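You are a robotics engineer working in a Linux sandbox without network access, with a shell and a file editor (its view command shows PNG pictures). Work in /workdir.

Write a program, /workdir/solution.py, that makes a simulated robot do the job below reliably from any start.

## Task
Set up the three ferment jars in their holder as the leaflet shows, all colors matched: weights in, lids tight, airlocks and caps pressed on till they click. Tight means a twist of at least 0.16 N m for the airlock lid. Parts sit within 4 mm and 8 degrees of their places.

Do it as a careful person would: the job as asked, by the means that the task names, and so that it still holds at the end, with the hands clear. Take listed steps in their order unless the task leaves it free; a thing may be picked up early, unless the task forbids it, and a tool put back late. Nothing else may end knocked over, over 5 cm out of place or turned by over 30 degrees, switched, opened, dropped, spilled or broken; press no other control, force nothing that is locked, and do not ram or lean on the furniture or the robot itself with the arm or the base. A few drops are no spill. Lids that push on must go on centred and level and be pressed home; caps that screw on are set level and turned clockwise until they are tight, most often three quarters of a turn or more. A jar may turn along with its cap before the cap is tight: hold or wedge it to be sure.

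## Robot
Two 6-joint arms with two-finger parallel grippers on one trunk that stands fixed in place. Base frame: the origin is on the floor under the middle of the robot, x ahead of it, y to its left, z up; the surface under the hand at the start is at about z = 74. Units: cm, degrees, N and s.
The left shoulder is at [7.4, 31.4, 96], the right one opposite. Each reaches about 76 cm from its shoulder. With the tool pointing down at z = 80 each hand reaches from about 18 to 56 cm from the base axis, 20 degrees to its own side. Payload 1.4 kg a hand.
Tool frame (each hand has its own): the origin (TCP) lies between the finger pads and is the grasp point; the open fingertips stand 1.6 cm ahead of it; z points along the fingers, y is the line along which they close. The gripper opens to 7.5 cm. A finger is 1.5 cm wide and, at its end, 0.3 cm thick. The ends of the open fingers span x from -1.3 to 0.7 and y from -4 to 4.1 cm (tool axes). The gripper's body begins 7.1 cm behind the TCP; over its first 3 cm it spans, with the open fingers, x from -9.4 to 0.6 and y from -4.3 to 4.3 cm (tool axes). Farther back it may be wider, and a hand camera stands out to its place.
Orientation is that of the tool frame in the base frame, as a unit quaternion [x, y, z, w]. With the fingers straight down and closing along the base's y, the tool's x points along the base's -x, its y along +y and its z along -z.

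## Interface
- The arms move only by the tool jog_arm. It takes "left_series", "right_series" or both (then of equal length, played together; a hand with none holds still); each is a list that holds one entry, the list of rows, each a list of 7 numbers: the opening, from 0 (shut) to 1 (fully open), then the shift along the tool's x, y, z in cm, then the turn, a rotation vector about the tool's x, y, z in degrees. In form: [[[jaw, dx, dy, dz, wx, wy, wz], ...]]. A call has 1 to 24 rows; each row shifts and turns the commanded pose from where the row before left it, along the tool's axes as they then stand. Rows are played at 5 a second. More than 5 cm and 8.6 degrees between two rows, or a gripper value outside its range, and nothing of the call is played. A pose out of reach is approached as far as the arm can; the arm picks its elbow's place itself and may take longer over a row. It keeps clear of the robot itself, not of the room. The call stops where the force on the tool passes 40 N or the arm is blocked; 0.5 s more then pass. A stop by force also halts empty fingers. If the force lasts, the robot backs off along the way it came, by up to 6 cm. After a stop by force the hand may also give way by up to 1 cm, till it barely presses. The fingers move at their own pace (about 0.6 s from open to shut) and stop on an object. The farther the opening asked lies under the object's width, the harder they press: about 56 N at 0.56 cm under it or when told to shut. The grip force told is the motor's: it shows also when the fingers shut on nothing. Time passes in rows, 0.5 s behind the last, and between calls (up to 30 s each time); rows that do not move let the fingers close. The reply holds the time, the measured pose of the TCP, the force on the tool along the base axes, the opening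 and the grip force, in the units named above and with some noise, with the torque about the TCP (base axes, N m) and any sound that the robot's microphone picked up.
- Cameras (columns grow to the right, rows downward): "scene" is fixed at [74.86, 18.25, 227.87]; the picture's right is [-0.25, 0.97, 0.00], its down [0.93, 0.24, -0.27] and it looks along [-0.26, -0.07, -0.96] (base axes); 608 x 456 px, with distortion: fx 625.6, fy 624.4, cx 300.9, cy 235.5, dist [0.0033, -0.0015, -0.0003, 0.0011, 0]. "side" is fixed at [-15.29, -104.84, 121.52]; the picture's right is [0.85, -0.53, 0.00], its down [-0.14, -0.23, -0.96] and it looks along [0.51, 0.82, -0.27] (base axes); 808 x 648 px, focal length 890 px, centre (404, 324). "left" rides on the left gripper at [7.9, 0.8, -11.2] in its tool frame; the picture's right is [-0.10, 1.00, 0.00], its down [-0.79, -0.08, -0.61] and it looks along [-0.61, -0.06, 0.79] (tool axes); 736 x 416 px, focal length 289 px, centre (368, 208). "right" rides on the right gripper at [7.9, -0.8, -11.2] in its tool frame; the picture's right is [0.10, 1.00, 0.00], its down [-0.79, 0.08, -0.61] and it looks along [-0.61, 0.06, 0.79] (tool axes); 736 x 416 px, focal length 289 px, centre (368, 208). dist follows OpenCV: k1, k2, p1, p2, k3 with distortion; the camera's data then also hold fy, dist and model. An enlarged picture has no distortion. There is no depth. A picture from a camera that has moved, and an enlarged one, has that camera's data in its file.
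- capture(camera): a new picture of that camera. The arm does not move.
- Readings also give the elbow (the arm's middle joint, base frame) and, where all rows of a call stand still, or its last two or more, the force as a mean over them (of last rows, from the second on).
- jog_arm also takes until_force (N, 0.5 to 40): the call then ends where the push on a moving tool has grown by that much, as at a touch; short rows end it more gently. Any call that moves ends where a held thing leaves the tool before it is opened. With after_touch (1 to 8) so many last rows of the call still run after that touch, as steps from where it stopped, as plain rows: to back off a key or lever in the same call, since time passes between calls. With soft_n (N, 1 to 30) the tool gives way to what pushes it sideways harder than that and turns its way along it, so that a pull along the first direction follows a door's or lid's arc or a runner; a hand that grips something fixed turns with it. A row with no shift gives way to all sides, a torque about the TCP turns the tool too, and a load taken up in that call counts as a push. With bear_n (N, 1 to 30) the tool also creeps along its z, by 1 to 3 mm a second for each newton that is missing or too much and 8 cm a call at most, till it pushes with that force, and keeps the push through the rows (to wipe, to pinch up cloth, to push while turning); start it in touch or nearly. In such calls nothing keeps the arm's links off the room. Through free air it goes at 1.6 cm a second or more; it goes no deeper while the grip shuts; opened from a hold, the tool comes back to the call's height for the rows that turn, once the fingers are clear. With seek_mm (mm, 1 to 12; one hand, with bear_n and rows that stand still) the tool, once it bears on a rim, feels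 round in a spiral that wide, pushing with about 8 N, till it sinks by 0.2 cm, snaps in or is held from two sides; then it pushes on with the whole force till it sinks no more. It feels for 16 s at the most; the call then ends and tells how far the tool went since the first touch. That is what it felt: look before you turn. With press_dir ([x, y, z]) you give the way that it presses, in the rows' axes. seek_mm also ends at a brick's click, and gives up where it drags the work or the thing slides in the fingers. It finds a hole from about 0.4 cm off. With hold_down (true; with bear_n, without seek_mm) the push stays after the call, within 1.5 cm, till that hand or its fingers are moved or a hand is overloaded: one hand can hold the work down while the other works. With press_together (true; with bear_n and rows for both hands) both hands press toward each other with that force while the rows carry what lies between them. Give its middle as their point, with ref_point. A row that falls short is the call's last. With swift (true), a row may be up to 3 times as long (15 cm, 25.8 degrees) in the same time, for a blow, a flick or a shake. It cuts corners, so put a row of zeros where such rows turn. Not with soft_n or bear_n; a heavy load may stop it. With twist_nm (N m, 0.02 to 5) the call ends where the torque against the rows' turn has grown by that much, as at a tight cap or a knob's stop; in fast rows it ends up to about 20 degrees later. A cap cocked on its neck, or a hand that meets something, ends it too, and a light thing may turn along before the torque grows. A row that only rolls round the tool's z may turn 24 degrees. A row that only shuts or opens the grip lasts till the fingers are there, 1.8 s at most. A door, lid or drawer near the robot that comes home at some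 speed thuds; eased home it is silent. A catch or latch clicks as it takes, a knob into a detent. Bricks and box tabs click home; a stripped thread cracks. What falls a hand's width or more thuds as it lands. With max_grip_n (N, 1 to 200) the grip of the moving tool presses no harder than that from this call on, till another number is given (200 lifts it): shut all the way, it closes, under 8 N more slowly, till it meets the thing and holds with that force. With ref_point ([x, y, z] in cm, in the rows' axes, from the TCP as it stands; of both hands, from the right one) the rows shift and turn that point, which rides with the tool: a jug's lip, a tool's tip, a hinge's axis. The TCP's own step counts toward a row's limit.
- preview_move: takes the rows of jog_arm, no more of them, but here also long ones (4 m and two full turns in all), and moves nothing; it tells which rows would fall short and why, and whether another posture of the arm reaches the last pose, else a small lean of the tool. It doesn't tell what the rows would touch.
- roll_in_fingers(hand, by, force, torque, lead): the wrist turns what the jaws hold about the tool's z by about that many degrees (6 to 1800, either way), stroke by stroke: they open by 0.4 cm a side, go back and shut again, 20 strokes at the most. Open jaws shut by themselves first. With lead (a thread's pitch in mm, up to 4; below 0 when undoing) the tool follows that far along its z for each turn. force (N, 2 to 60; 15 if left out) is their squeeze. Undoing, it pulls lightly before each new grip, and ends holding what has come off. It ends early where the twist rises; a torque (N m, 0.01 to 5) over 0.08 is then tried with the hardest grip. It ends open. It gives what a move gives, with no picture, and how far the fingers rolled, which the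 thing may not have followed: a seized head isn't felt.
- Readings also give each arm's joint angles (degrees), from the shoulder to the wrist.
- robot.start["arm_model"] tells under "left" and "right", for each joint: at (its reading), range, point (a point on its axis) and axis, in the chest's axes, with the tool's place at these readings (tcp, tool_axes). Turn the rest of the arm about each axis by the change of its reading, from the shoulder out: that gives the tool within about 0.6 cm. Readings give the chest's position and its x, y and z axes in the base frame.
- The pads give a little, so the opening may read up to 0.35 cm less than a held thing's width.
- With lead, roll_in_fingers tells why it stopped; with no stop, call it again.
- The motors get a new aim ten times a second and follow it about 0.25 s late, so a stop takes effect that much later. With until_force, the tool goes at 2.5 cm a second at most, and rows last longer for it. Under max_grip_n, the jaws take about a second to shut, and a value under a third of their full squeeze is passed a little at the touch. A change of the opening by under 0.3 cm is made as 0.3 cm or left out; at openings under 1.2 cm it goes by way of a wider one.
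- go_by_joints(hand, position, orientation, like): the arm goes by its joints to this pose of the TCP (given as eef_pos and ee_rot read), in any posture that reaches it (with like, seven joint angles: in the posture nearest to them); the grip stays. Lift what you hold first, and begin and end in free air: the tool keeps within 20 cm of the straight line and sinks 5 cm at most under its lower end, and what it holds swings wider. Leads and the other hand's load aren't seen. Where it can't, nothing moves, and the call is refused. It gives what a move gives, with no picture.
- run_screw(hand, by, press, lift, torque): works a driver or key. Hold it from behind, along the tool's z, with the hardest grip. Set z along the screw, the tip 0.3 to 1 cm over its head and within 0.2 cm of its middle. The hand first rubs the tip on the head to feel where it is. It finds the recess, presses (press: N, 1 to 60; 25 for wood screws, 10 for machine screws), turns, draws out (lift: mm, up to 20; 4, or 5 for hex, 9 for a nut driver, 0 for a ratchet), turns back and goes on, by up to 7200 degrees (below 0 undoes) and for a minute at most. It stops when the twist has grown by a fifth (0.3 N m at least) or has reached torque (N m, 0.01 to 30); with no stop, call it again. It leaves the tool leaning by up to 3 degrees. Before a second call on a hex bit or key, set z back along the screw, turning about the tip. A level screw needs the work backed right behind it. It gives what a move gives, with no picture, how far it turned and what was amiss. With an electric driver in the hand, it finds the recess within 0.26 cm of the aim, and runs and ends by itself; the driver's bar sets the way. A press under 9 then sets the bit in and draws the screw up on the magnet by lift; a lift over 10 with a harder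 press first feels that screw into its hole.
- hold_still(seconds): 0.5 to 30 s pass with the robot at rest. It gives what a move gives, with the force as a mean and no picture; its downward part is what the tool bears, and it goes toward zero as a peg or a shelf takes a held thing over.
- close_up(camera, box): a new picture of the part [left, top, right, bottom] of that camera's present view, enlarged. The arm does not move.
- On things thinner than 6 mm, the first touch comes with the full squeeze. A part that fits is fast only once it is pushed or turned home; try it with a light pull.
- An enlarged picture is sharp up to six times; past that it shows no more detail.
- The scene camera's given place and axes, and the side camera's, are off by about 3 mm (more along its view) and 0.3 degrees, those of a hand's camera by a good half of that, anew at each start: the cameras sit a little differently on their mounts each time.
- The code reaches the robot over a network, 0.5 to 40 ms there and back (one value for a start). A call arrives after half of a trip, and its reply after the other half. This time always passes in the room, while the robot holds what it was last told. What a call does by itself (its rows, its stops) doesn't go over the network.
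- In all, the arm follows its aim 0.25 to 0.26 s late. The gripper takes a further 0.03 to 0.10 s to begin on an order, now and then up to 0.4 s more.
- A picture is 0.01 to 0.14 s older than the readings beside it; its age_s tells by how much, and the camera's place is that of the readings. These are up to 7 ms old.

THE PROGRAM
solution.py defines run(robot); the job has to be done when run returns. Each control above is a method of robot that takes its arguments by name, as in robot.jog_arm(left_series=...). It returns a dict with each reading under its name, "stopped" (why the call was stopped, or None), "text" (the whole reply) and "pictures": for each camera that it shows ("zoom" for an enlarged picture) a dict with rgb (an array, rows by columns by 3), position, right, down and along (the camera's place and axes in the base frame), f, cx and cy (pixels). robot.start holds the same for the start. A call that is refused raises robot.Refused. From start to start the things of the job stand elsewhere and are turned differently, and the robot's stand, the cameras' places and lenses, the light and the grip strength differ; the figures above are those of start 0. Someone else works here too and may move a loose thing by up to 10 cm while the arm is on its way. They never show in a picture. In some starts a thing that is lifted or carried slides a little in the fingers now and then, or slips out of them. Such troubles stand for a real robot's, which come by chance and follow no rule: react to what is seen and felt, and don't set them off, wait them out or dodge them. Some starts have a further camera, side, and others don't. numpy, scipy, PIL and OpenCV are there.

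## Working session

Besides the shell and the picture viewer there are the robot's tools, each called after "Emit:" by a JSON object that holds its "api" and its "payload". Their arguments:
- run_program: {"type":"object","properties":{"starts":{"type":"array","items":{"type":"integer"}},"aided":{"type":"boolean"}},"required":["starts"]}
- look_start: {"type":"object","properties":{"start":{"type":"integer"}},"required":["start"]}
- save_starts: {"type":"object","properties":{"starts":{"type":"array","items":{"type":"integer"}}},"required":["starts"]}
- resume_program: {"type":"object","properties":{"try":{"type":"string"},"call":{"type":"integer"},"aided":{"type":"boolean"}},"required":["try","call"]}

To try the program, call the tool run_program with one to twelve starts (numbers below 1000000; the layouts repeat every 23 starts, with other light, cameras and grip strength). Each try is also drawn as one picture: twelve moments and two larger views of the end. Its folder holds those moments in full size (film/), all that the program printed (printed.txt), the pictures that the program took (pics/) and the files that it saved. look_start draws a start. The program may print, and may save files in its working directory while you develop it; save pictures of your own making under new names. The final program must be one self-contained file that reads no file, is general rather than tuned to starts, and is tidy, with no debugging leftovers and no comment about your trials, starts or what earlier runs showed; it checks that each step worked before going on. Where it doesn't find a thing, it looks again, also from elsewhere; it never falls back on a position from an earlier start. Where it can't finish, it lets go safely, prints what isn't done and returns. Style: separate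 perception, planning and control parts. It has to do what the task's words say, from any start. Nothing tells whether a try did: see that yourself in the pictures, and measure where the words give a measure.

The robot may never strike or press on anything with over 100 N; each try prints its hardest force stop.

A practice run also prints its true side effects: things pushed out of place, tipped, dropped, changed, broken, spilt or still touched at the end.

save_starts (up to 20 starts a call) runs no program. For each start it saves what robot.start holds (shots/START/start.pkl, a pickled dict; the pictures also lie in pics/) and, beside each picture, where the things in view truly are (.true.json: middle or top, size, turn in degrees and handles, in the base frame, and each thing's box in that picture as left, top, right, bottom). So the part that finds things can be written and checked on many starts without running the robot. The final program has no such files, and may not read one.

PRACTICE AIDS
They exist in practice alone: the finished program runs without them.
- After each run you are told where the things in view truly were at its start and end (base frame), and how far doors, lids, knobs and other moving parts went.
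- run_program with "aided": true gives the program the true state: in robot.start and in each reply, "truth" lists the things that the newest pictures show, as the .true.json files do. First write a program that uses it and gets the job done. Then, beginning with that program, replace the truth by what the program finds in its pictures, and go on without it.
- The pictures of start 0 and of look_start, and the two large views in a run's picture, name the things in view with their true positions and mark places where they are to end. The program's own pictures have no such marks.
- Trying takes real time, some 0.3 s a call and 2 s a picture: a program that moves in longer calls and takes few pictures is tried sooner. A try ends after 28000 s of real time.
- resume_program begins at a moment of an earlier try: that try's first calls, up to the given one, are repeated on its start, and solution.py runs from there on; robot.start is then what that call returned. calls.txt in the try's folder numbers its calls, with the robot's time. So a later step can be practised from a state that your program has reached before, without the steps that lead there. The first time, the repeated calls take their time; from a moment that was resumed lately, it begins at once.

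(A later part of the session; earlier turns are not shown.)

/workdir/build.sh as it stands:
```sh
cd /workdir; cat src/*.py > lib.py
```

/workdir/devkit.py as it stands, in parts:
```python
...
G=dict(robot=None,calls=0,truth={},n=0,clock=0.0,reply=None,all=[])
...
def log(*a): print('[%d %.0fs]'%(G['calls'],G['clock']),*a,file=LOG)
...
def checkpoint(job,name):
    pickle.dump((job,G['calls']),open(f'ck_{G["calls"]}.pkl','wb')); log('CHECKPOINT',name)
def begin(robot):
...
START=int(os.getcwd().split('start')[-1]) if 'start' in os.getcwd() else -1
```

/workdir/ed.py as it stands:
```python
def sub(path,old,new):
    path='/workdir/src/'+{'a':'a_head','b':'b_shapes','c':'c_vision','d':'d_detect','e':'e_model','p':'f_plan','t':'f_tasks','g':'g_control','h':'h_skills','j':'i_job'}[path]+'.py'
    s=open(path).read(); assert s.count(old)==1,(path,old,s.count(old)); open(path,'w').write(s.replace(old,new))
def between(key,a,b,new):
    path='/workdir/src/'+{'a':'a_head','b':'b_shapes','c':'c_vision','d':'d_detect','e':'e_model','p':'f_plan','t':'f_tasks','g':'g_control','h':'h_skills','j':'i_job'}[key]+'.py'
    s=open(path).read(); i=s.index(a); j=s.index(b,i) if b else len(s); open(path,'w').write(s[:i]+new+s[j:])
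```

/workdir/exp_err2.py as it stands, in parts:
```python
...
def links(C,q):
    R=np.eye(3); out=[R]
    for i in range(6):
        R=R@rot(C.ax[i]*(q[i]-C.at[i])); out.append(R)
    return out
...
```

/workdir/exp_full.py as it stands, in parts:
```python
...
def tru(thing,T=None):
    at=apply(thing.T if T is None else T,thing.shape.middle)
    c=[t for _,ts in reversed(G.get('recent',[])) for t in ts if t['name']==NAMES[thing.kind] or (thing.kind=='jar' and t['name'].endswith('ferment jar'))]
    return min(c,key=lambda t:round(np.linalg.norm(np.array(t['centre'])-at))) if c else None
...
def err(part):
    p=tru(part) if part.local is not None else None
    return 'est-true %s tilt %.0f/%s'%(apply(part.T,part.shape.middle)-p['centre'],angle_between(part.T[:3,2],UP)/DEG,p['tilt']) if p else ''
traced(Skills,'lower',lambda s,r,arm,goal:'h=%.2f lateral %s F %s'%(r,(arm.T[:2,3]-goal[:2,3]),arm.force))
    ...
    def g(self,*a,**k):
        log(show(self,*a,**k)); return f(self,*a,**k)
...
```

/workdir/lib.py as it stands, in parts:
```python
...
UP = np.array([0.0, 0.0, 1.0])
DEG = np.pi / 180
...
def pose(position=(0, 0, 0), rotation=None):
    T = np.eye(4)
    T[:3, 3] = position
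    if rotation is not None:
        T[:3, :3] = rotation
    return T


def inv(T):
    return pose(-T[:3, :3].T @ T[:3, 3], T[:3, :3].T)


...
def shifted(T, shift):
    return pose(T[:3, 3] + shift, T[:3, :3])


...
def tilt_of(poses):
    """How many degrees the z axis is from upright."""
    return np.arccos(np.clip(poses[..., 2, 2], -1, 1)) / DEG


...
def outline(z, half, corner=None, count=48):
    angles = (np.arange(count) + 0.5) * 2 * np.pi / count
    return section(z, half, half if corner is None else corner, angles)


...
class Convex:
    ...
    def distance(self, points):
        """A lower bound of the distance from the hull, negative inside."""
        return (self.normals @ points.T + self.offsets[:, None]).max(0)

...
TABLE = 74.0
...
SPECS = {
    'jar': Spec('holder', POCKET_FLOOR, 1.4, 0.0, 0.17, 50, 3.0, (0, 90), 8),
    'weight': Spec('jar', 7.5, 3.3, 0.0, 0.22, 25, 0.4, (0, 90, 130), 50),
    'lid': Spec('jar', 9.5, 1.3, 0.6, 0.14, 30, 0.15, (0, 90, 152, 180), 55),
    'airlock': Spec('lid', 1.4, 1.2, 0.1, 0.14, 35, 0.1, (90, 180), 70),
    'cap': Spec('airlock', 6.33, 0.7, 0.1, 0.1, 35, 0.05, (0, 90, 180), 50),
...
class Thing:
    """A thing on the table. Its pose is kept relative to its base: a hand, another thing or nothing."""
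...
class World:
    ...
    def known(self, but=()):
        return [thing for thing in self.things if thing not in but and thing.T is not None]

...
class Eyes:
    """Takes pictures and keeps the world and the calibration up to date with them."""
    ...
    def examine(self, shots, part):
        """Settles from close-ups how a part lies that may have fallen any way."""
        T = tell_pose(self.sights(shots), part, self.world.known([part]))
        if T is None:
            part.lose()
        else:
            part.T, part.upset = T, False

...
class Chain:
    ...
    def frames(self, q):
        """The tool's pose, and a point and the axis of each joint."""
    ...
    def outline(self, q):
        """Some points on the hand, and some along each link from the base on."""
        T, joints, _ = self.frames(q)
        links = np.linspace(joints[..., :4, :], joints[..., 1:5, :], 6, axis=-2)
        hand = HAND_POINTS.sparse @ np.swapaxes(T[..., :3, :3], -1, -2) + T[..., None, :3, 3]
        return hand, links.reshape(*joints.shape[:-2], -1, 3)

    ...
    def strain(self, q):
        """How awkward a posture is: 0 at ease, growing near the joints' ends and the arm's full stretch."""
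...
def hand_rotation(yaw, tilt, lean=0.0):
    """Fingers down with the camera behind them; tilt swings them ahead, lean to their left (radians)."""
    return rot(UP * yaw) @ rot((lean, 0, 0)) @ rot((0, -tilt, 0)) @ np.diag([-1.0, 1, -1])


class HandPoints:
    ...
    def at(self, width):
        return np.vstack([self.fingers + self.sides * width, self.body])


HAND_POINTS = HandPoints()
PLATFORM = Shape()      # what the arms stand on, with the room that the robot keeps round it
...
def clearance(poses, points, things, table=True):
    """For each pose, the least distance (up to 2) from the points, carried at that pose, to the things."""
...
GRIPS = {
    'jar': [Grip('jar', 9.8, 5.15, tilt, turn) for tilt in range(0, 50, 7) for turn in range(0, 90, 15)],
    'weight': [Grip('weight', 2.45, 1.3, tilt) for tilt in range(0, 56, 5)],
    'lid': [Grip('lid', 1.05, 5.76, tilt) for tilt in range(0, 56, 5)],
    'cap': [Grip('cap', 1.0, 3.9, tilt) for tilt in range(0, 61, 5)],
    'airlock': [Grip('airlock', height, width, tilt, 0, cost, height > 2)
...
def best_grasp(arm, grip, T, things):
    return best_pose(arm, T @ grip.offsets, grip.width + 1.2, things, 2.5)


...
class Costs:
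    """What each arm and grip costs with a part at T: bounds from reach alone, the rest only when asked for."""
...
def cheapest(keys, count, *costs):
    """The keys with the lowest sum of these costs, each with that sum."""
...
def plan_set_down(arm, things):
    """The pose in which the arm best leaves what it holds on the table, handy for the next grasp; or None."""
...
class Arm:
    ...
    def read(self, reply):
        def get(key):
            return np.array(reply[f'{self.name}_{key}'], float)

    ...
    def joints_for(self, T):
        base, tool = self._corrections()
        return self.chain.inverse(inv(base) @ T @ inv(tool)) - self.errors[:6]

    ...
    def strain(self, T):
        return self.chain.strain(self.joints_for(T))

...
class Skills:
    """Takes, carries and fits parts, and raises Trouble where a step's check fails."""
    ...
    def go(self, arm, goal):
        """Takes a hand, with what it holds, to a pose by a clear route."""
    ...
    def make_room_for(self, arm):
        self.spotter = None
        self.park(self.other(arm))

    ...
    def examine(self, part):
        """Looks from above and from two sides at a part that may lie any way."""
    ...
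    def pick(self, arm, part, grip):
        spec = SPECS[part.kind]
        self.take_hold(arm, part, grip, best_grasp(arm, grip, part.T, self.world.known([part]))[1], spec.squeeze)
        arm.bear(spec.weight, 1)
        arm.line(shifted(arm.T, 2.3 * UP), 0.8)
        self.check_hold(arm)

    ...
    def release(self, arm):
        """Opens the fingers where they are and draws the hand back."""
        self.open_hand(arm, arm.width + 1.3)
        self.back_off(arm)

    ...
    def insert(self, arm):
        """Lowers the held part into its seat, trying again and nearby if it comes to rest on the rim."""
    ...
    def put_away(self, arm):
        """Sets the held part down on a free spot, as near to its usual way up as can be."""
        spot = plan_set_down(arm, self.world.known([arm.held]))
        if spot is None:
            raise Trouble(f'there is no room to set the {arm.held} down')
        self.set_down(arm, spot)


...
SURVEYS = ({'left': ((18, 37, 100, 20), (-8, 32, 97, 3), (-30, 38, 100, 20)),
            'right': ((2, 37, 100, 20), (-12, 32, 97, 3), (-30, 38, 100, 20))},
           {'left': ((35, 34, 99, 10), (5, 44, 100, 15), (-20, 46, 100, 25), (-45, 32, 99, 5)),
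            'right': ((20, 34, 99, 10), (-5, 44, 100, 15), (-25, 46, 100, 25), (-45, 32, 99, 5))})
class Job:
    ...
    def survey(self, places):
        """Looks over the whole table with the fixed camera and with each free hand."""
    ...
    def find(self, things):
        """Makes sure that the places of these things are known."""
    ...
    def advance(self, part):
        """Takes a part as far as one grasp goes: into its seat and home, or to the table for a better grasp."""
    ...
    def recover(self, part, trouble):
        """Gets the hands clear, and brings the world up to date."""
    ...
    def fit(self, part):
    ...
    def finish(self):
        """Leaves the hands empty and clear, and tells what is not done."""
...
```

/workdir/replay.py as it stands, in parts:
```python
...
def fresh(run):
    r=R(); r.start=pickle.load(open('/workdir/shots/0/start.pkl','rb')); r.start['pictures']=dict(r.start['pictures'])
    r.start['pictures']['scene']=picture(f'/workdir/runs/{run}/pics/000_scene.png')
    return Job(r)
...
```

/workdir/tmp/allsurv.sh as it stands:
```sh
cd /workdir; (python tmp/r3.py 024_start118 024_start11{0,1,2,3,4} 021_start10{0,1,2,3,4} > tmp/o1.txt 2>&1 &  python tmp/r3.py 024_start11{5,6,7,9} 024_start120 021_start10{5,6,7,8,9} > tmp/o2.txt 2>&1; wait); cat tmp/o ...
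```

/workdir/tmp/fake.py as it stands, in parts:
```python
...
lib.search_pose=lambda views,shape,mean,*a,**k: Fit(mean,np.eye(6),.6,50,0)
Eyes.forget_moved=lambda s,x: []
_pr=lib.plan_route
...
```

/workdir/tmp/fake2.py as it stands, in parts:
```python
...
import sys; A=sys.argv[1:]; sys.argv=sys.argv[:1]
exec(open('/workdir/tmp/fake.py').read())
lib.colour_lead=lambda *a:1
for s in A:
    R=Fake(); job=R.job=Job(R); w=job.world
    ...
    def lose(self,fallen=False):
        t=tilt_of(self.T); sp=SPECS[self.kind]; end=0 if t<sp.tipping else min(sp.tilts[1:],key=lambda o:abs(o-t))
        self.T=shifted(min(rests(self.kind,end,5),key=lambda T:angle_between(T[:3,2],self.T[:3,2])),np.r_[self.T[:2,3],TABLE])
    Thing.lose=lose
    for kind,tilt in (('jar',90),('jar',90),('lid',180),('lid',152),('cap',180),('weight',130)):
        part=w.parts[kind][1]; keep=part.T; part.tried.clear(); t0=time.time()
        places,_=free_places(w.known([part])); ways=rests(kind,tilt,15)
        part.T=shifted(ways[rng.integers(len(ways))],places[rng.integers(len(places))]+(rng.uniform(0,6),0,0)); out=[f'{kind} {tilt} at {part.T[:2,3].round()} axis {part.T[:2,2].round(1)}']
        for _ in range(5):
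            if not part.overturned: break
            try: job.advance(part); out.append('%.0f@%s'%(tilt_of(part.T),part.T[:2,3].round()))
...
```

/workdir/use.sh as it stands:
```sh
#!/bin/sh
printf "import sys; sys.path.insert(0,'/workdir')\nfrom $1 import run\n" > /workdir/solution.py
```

```bash
cd /workdir && grep -c "leant" runs/02[1-4]_*/dev.txt | grep -v ":0"; cat > tmp/lean.py <<'E'
import sys; sys.path.insert(0,'/workdir')
from replay import *
job=fresh('025_start139'); arm=job.arms[0]; print(arm.chain.points, arm.chain.tool[:3,3])
for swing in (-72,-60,-48,-36):
  for yaw in range(0,360,30):
    T=pose((29,29.5,82.3),hand_rotation(yaw*DEG,swing*DEG)); q=arm.joints_for(T); s=arm.chain.strain(q)
    if np.isfinite(s):
        _,P,_=arm.chain.frames(q); hand,links=arm.chain.outline(q)
        print(swing,yaw,'strain %.2f'%s,np.round(q/DEG),'elbow',P[2],'J4',P[3],'wrist',P[4],'plat %.1f'%PLATFORM.hulls[0].distance(links[12:]).min(),'hand %.1f'%clearance(T[None],HAND_POINTS.at(5),[])[0])
E
python tmp/lean.py
```

```text
[[  5.99  30.    91.91]
 [  7.99  30.    96.  ]
 [  7.99  30.   122.4 ]
 [  1.99  30.   146.9 ]
 [  1.98  30.   154.31]
 [  1.98  30.   154.31]] [  6.38  13.36 154.31]
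-72 90 strain 0.34 [-36.  58. 111.  72.  40.  23.] elbow [ 25.82  44.37 109.83] J4 [34.24 50.49 86.85] wrist [28.99 46.68 83.26] plat 9.7 hand 0.8
-72 270 strain 0.29 [ 38.  59. 109.  74. 139. -22.] elbow [ 25.56  14.96 109.51] J4 [34.19  8.33 86.75] wrist [29.01 12.32 83.26] plat 9.7 hand 0.8
-60 60 strain 0.15 [-24.  57.  97.  81.  59.  20.] elbow [ 28.01  39.76 110.46] J4 [42.81 46.33 91.12] wrist [37.3  43.88 86.81] plat 13.8 hand 2.0
-60 90 strain 0.19 [-35.  47. 118.  60.  45.  36.] elbow [ 23.32  42.13 114.17] J4 [33.27 49.1  92.07] wrist [28.99 46.11 86.81] plat 9.7 hand 2.0
-60 120 strain 1.58 [-43.  33. 146.  23.  33.  65.] elbow [ 17.98  41.32 118.07] J4 [22.69 45.76 93.69] wrist [20.69 43.88 86.81] plat 1.4 hand -2.9
-60 240 strain 1.36 [ 45.  34. 143.  27. 147. -61.] elbow [ 17.9   17.94 117.76] J4 [22.87 12.92 93.55] wrist [20.7  15.12 86.81] plat 1.4 hand -4.9
-60 270 strain 0.16 [ 37.  47. 116.  62. 134. -34.] elbow [ 23.21  17.2  113.85] J4 [33.28  9.72 91.97] wrist [29.01 12.89 86.81] plat 9.7 hand 2.0
-60 300 strain 0.25 [ 25.  58.  95.  82. 119. -19.] elbow [ 27.91  19.58 110.18] J4 [42.79 12.52 91.07] wrist [37.31 15.12 86.81] plat 13.6 hand 2.0
-48 0 strain 0.72 [ 1. 56. 86. 86. 89.  0.] elbow [ 29.94  29.69 110.66] J4 [49.81 29.43 95.13] wrist [44.31 29.51 90.16] plat 14.8 hand 2.0
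-48 30 strain 0.25 [-11.  53.  91.  82.  76.  13.] elbow [ 28.76  34.49 111.72] J4 [47.52 38.2  95.28] wrist [42.25 37.16 90.16] plat 15.6 hand 2.0
-48 60 strain 0.00 [-23.  46. 105.  70.  63.  27.] elbow [ 25.41  38.08 114.29] J4 [41.17 44.64 95.72] wrist [36.65 42.76 90.16] plat 14.1 hand 2.0
-48 90 strain 0.10 [-33.  35. 125.  51.  51.  46.] elbow [ 20.5   39.33 117.55] J4 [32.2  46.87 96.52] wrist [28.99 44.81 90.16] plat 9.7 hand 2.0
-48 120 strain 1.55 [-40.  21. 150.  20.  43.  76.] elbow [ 14.79  37.3  120.66] J4 [22.39 43.62 97.45] wrist [21.34 42.75 90.16] plat 2.0 hand -2.9
-48 240 strain 1.34 [ 42.  22. 147.  23. 137. -73.] elbow [ 14.93  21.99 120.43] J4 [22.58 15.14 97.39] wrist [21.35 16.24 90.16] plat 2.1 hand -3.3
-48 270 strain 0.06 [ 34.  36. 123.  53. 128. -44.] elbow [ 20.53  20.01 117.27] J4 [32.26 11.96 96.44] wrist [29.01 14.19 90.16] plat 9.7 hand 2.0
-48 300 strain 0.00 [ 24.  47. 104.  72. 116. -26.] elbow [ 25.4   21.29 114.04] J4 [41.18 14.22 95.67] wrist [36.66 16.25 90.16] plat 13.9 hand 2.0
-48 330 strain 0.30 [ 13.  54.  90.  83. 103. -12.] elbow [ 28.75  24.88 111.57] J4 [47.52 20.67 95.25] wrist [42.26 21.85 90.16] plat 15.5 hand 2.0
-36 0 strain 0.00 [ 1. 45. 96. 75. 90.  1.] elbow [ 26.73  29.71 114.59] J4 [46.69 29.45 99.17] wrist [42.34 29.51 93.17] plat 15.6 hand 2.0
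-36 30 strain 0.00 [-10.  43. 101.  71.  78.  16.] elbow [ 25.57  33.49 115.42] J4 [44.66 36.91 99.3 ] wrist [40.55 36.17 93.17] plat 16.2 hand 2.0
-36 60 strain 0.00 [-20.  36. 113.  61.  68.  34.] elbow [ 22.31  36.07 117.44] J4 [39.06 42.31 99.64] wrist [35.66 41.05 93.17] plat 14.0 hand 2.0
-36 90 strain 0.16 [-29.  25. 130.  44.  59.  55.] elbow [ 17.47  36.4  119.93] J4 [ 31.15  44.04 100.16] wrist [28.99 42.84 93.17] plat 9.7 hand 2.0
-36 120 strain 1.49 [-34.  10. 151.  21.  54.  85.] elbow [ 11.58  33.77 121.97] J4 [ 22.64  41.26 100.58] wrist [22.33 41.05 93.17] plat 3.0 hand -1.2
-36 240 strain 1.32 [ 36.  12. 150.  23. 126. -82.] elbow [ 11.92  25.62 121.85] J4 [ 22.82  17.59 100.56] wrist [22.34 17.95 93.17] plat 3.0 hand -1.2
-36 270 strain 0.11 [ 31.  26. 129.  46. 120. -53.] elbow [ 17.63  23.   119.73] J4 [ 31.23  14.82 100.12] wrist [29.01 16.16 93.17] plat 9.7 hand 2.0
-36 300 strain 0.00 [ 22.  36. 112.  62. 111. -32.] elbow [ 22.37  23.35 117.24] J4 [39.09 16.57 99.61] wrist [35.67 17.95 93.17] plat 13.9 hand 2.0
-36 330 strain 0.00 [ 12.  43. 100.  71. 101. -15.] elbow [ 25.59  25.93 115.3 ] J4 [44.67 21.98 99.28] wrist [40.55 22.84 93.17] plat 16.1 hand 2.0
```

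```bash
cd /workdir && python - <<'E'
from ed import sub
sub('t',"np.arange(-72, 80, 4)","np.arange(-36, 80, 2)")
sub('t',"np.argsort(costs)[:12]","np.argsort(costs)[:16]")
sub('h','''        part.T = fit.T
        if fit.score < 0.38 or np.abs(tilt_of(fit.T) - SPECS[part.kind].tilts).min() > 10:
            part.lose(fallen=True)
''','''        part.T = fit.T
        part.upset = fit.score < 0.42 or np.abs(tilt_of(fit.T) - SPECS[part.kind].tilts).min() > 10
''')
E
sh build.sh
cat > exp_upset.py <<'E'
from exp_full import *
_rel=lib.releases
def upset(job,part,target,drop):
    w,sk=job.world,job.skills; things=w.known([part])
    grips=[g for g in GRIPS[part.kind] if g.tilt>=(45 if part.kind!='jar' else 20)]
    picks=Costs(job.arms,grips,part.T,lambda arm,grip:best_grasp(arm,grip,part.T,things)[0])
    found=cheapest(picks.bounds,1,picks)
    if not found: return False
    arm,grip=found[0][1]; sk.pick(arm,part,grip)
    def rel(kind,local,width):
        h,c=_rel(kind,local,width); return h,np.abs(tilt_of(h@local)-target)/10
    lib.releases=rel
    try: spot=plan_set_down(arm,things)
    finally: lib.releases=_rel
    log('UPSET',part,'tilt %.0f'%tilt_of(spot),spot[:3,3])
    sk.make_room_for(arm); sk.go(arm,shifted(spot@inv(part.local),drop*UP)); sk.release(arm)
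    part.T=shifted(part.T,(TABLE+2-part.T[2,3])*UP) if part.kind!='jar' else part.T
    part.tried.clear()
    return True
_ss=Skills.set_down
def ss(self,arm,spot):
    part=arm.held; log('  spot tilt %.0f hand %.0f'%(tilt_of(spot),180-tilt_of(spot@inv(part.local)))); _ss(self,arm,spot); log('  after',part,part.upset,err(part))
Skills.set_down=ss
def run(robot):
    job,resumed=begin(robot); w=job.world; G['on']=False
    k=START%3; parts=[w.parts['cap'][(k+2)%3],w.parts['cap'][k],w.parts['weight'][k],w.parts['lid'][(k+1)%3],w.parts['jar'][k]][:5 if START%2 else 4]
    try:
        job.find([w.holder,*parts])
        for i,part in enumerate(parts[::-1]):
            try: upset(job,part,45 if part.kind=='jar' else 130,0.5+2*((START+i)%3)*(part.kind!='jar'))
            except Trouble as t:
                log('PRINT upset',t)
                with contextlib.suppress(Trouble): job.recover(part,t)
        for part in parts:
            if part.base is None: part.lose(fallen=True); part.misses=[]
        job.survey(SURVEYS[0]); 
        for part in parts: log('FOUND',part,None if part.local is None else part.T[:3,3],err(part))
        checkpoint(job,'found')
        for part in parts:
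            if part.local is not None and part.base is None: job.skills.examine(part)
        for part in parts:
            for _ in range(5):
                if G['clock']>640: return
                try:
                    if part.local is None:
                        job.find([part]); log('FOUND',part,part.T[:3,3],err(part))
                    if part.base is None:
                        if part.upset: job.skills.examine(part)
                        if part.local is None: continue
                        if not part.overturned: break
                        job.advance(part)
                    else: job.skills.put_away(part.base)
                except Trouble as t:
                    log('PRINT',part,t)
                    with contextlib.suppress(Trouble): job.recover(part,t)
    except Exception: log(traceback.format_exc()); raise
    finally: job.finish()
E
cat >> exp_full.py <<'E'
_ex=Eyes.examine
def ex(self,shots,part):
    t=tru(part) if part.local is not None else None; before=err(part)
    pickle.dump((self,shots,part,[ts for _,ts in G.get('recent',[])]),open('ex_%d.pkl'%G['calls'],'wb'))
    _ex(self,shots,part); log('EXAMINED',part,[s.camera.name for s in shots],'before',before,'after',err(part) if part.local is not None else 'LOST')
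Eyes.examine=ex
E
python - <<'E'
s=open('/workdir/tmp/fake2.py').read()
s=s.replace("    Thing.lose=lose\n","    Thing.lose=lose\n    def ex(self,shots,part): lose(part); part.upset=False; print('   examined',[s.camera.name for s in shots])\n    Eyes.examine=ex\n")
s=s.replace("        for _ in range(5):\n","        part.upset=True\n        for _ in range(5):\n            if part.upset: job.skills.examine(part)\n")
open('/workdir/tmp/fake2.py','w').write(s)
s=open('/workdir/tmp/fake.py').read()
s=s.replace("Eyes.forget_moved=","lib.colour_lead=lambda *a:1\nEyes.forget_moved=")
open('/workdir/tmp/fake.py','w').write(s)
E
export OMP_NUM_THREADS=1 OPENBLAS_NUM_THREADS=1; (python tmp/fake2.py 23 3t > tmp/o1.txt 2>&1 & python tmp/fake.py 23 24 > tmp/o2.txt 2>&1; wait); cat tmp/o1.txt tmp/o2.txt
```

```text
   examined ['scene', 'left', 'right']
23 jar 90 at [27. 30.] axis [1. 0.] 1@[29. 51.] 5s
   examined ['scene', 'right', 'left']
23 jar 90 at [ 30. -35.] axis [0. 1.] 0@[29. -5.] 3s
   examined ['scene', 'right', 'left']
   examined ['scene', 'right', 'left']
23 lid 180 at [ 39. -35.] axis [0. 0.] 93@[ 34. -35.] 15@[ 34. -35.] 6s
   examined ['scene', 'right', 'left']
   examined ['scene', 'right', 'left']
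23 lid 152 at [ 31. -10.] axis [-0.3 -0.3] 92@[ 29. -10.] 46@[29. -5.] 9s
   examined ['scene', 'right', 'left']
   examined ['scene', 'right', 'left']
23 cap 180 at [ 33. -25.] axis [0. 0.] 92@[34. 25.] 17@[29. -5.] 7s
   examined ['scene', 'right', 'left']
   examined ['scene', 'right', 'left']
23 weight 130 at [31. -4.] axis [-0.  -0.8] 46@[ 29. -10.] 5s
   examined ['scene', 'right', 'left']
3t jar 90 at [ 29. -20.] axis [ 0.3 -1. ] 1@[34. -9.] 4s
   examined ['scene', 'left', 'right']
3t jar 90 at [35. 30.] axis [0.5 0.9] 2@[50. 25.] 4s
   examined ['scene', 'right', 'left']
3t lid 180 at [ 32. -30.] axis [0. 0.] 92@[29. 15.] 9@[ 29. -15.] 8s
   examined ['scene', 'left', 'right']
   examined ['scene', 'left', 'right']
3t lid 152 at [50. 25.] axis [0.4 0.2] 151@[39. 25.] 54@[39. 25.] 8s
   examined ['scene', 'left', 'right']
   examined ['scene', 'left', 'right']
3t cap 180 at [48. 20.] axis [0. 0.] 92@[ 29. -15.] 17@[29. 15.] 9s
   examined ['scene', 'right', 'left']
   examined ['scene', 'right', 'left']
3t weight 130 at [ 31. -20.] axis [0.8 0. ] 49@[ 34. -20.] 6s
  turn left 10 180 J3 71;  NOROUTE right look_out None [-48.   9.  92.  78.  90.   0.] [ 69.  41.  83.   2. 141.  30.]
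  NOROUTE right look_out None [-48.   9.  92.  78.  90.   0.] [ 65.  32. 101. -15. 127.  18.]
  turn left 10 180 J3 95;  turn left 10 180 J3 110;All three jars are set up.
23 534 calls 3121 rows 219 pics sim 891 s cpu 77
  turn left 40 120 J3 67;  turn left 10 180 J3 77;  turn left 10 180 J3 107;All three jars are set up.
24 557 calls 3170 rows 231 pics sim 912 s cpu 80
```

```bash
cd /workdir && python - <<'E'
s=open('exp_upset.py').read()
s=s.replace("        for part in parts:\n            for _ in range(5):","        for part in w.parts['airlock'][:2] if START%2==0 else ():\n            if part.local is not None: part.upset=True; job.skills.examine(part)\n        for part in parts:\n            for _ in range(5):")
open('exp_upset.py','w').write(s)
E
export OMP_NUM_THREADS=1 OPENBLAS_NUM_THREADS=1; time bash tmp/allsurv.sh
```

```text
start118 [] [] [1, 0, -1] 28s
start110 [] [] [1, 'lie', 'lie'] 25s
start111 [] [] ['lie', 'lie', 'lie'] 29s
start112 [] [] ['lie', 0, 'lie'] 26s
start113 [] [] ['lie', 'lie', 'lie'] 30s
start114 [] [] [1, 0, 'lie'] 28s
start100 [] [] ['lie', 'lie', 'lie'] 25s
start101 [] [] ['lie', 'lie', -1] 33s
start102 [] [] ['lie', 'lie', 'lie'] 29s
start103 [] [] ['lie', 'lie', -1] 34s
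start104 [] [] ['lie', 'lie', -1] 35s
start115 [] [] ['lie', 'lie', -1] 25s
start116 [] [] ['lie', 0, 'lie'] 28s
start117 [] [] ['lie', 'lie', 'lie'] 30s
start119 [] [] ['lie', 'lie', 'lie'] 26s
start120 [] [] ['lie', 'lie', 'lie'] 30s
start105 [] [] ['lie', 'lie', 'lie'] 28s
start106 [] [] ['lie', 'lie', -1] 29s
start107 [] [] ['lie', 0, -1] 27s
start108 [] ['green cap [-0.01  0.05  0.19] -16'] ['lie', 0, -1] 30s
start109 [] [] ['lie', 0, 'lie'] 30s
real	5m24.568s
user	9m48.020s
sys	0m5.261s
```

```bash
cd /workdir && ./use.sh exp_upset && cat solution.py && df -h /workdir | tail -1 && du -sh runs
```

```text
import sys; sys.path.insert(0,'/workdir')
from exp_upset import run
/dev/vda        252G  6.5G   75G   8% /
4.8G	runs
```

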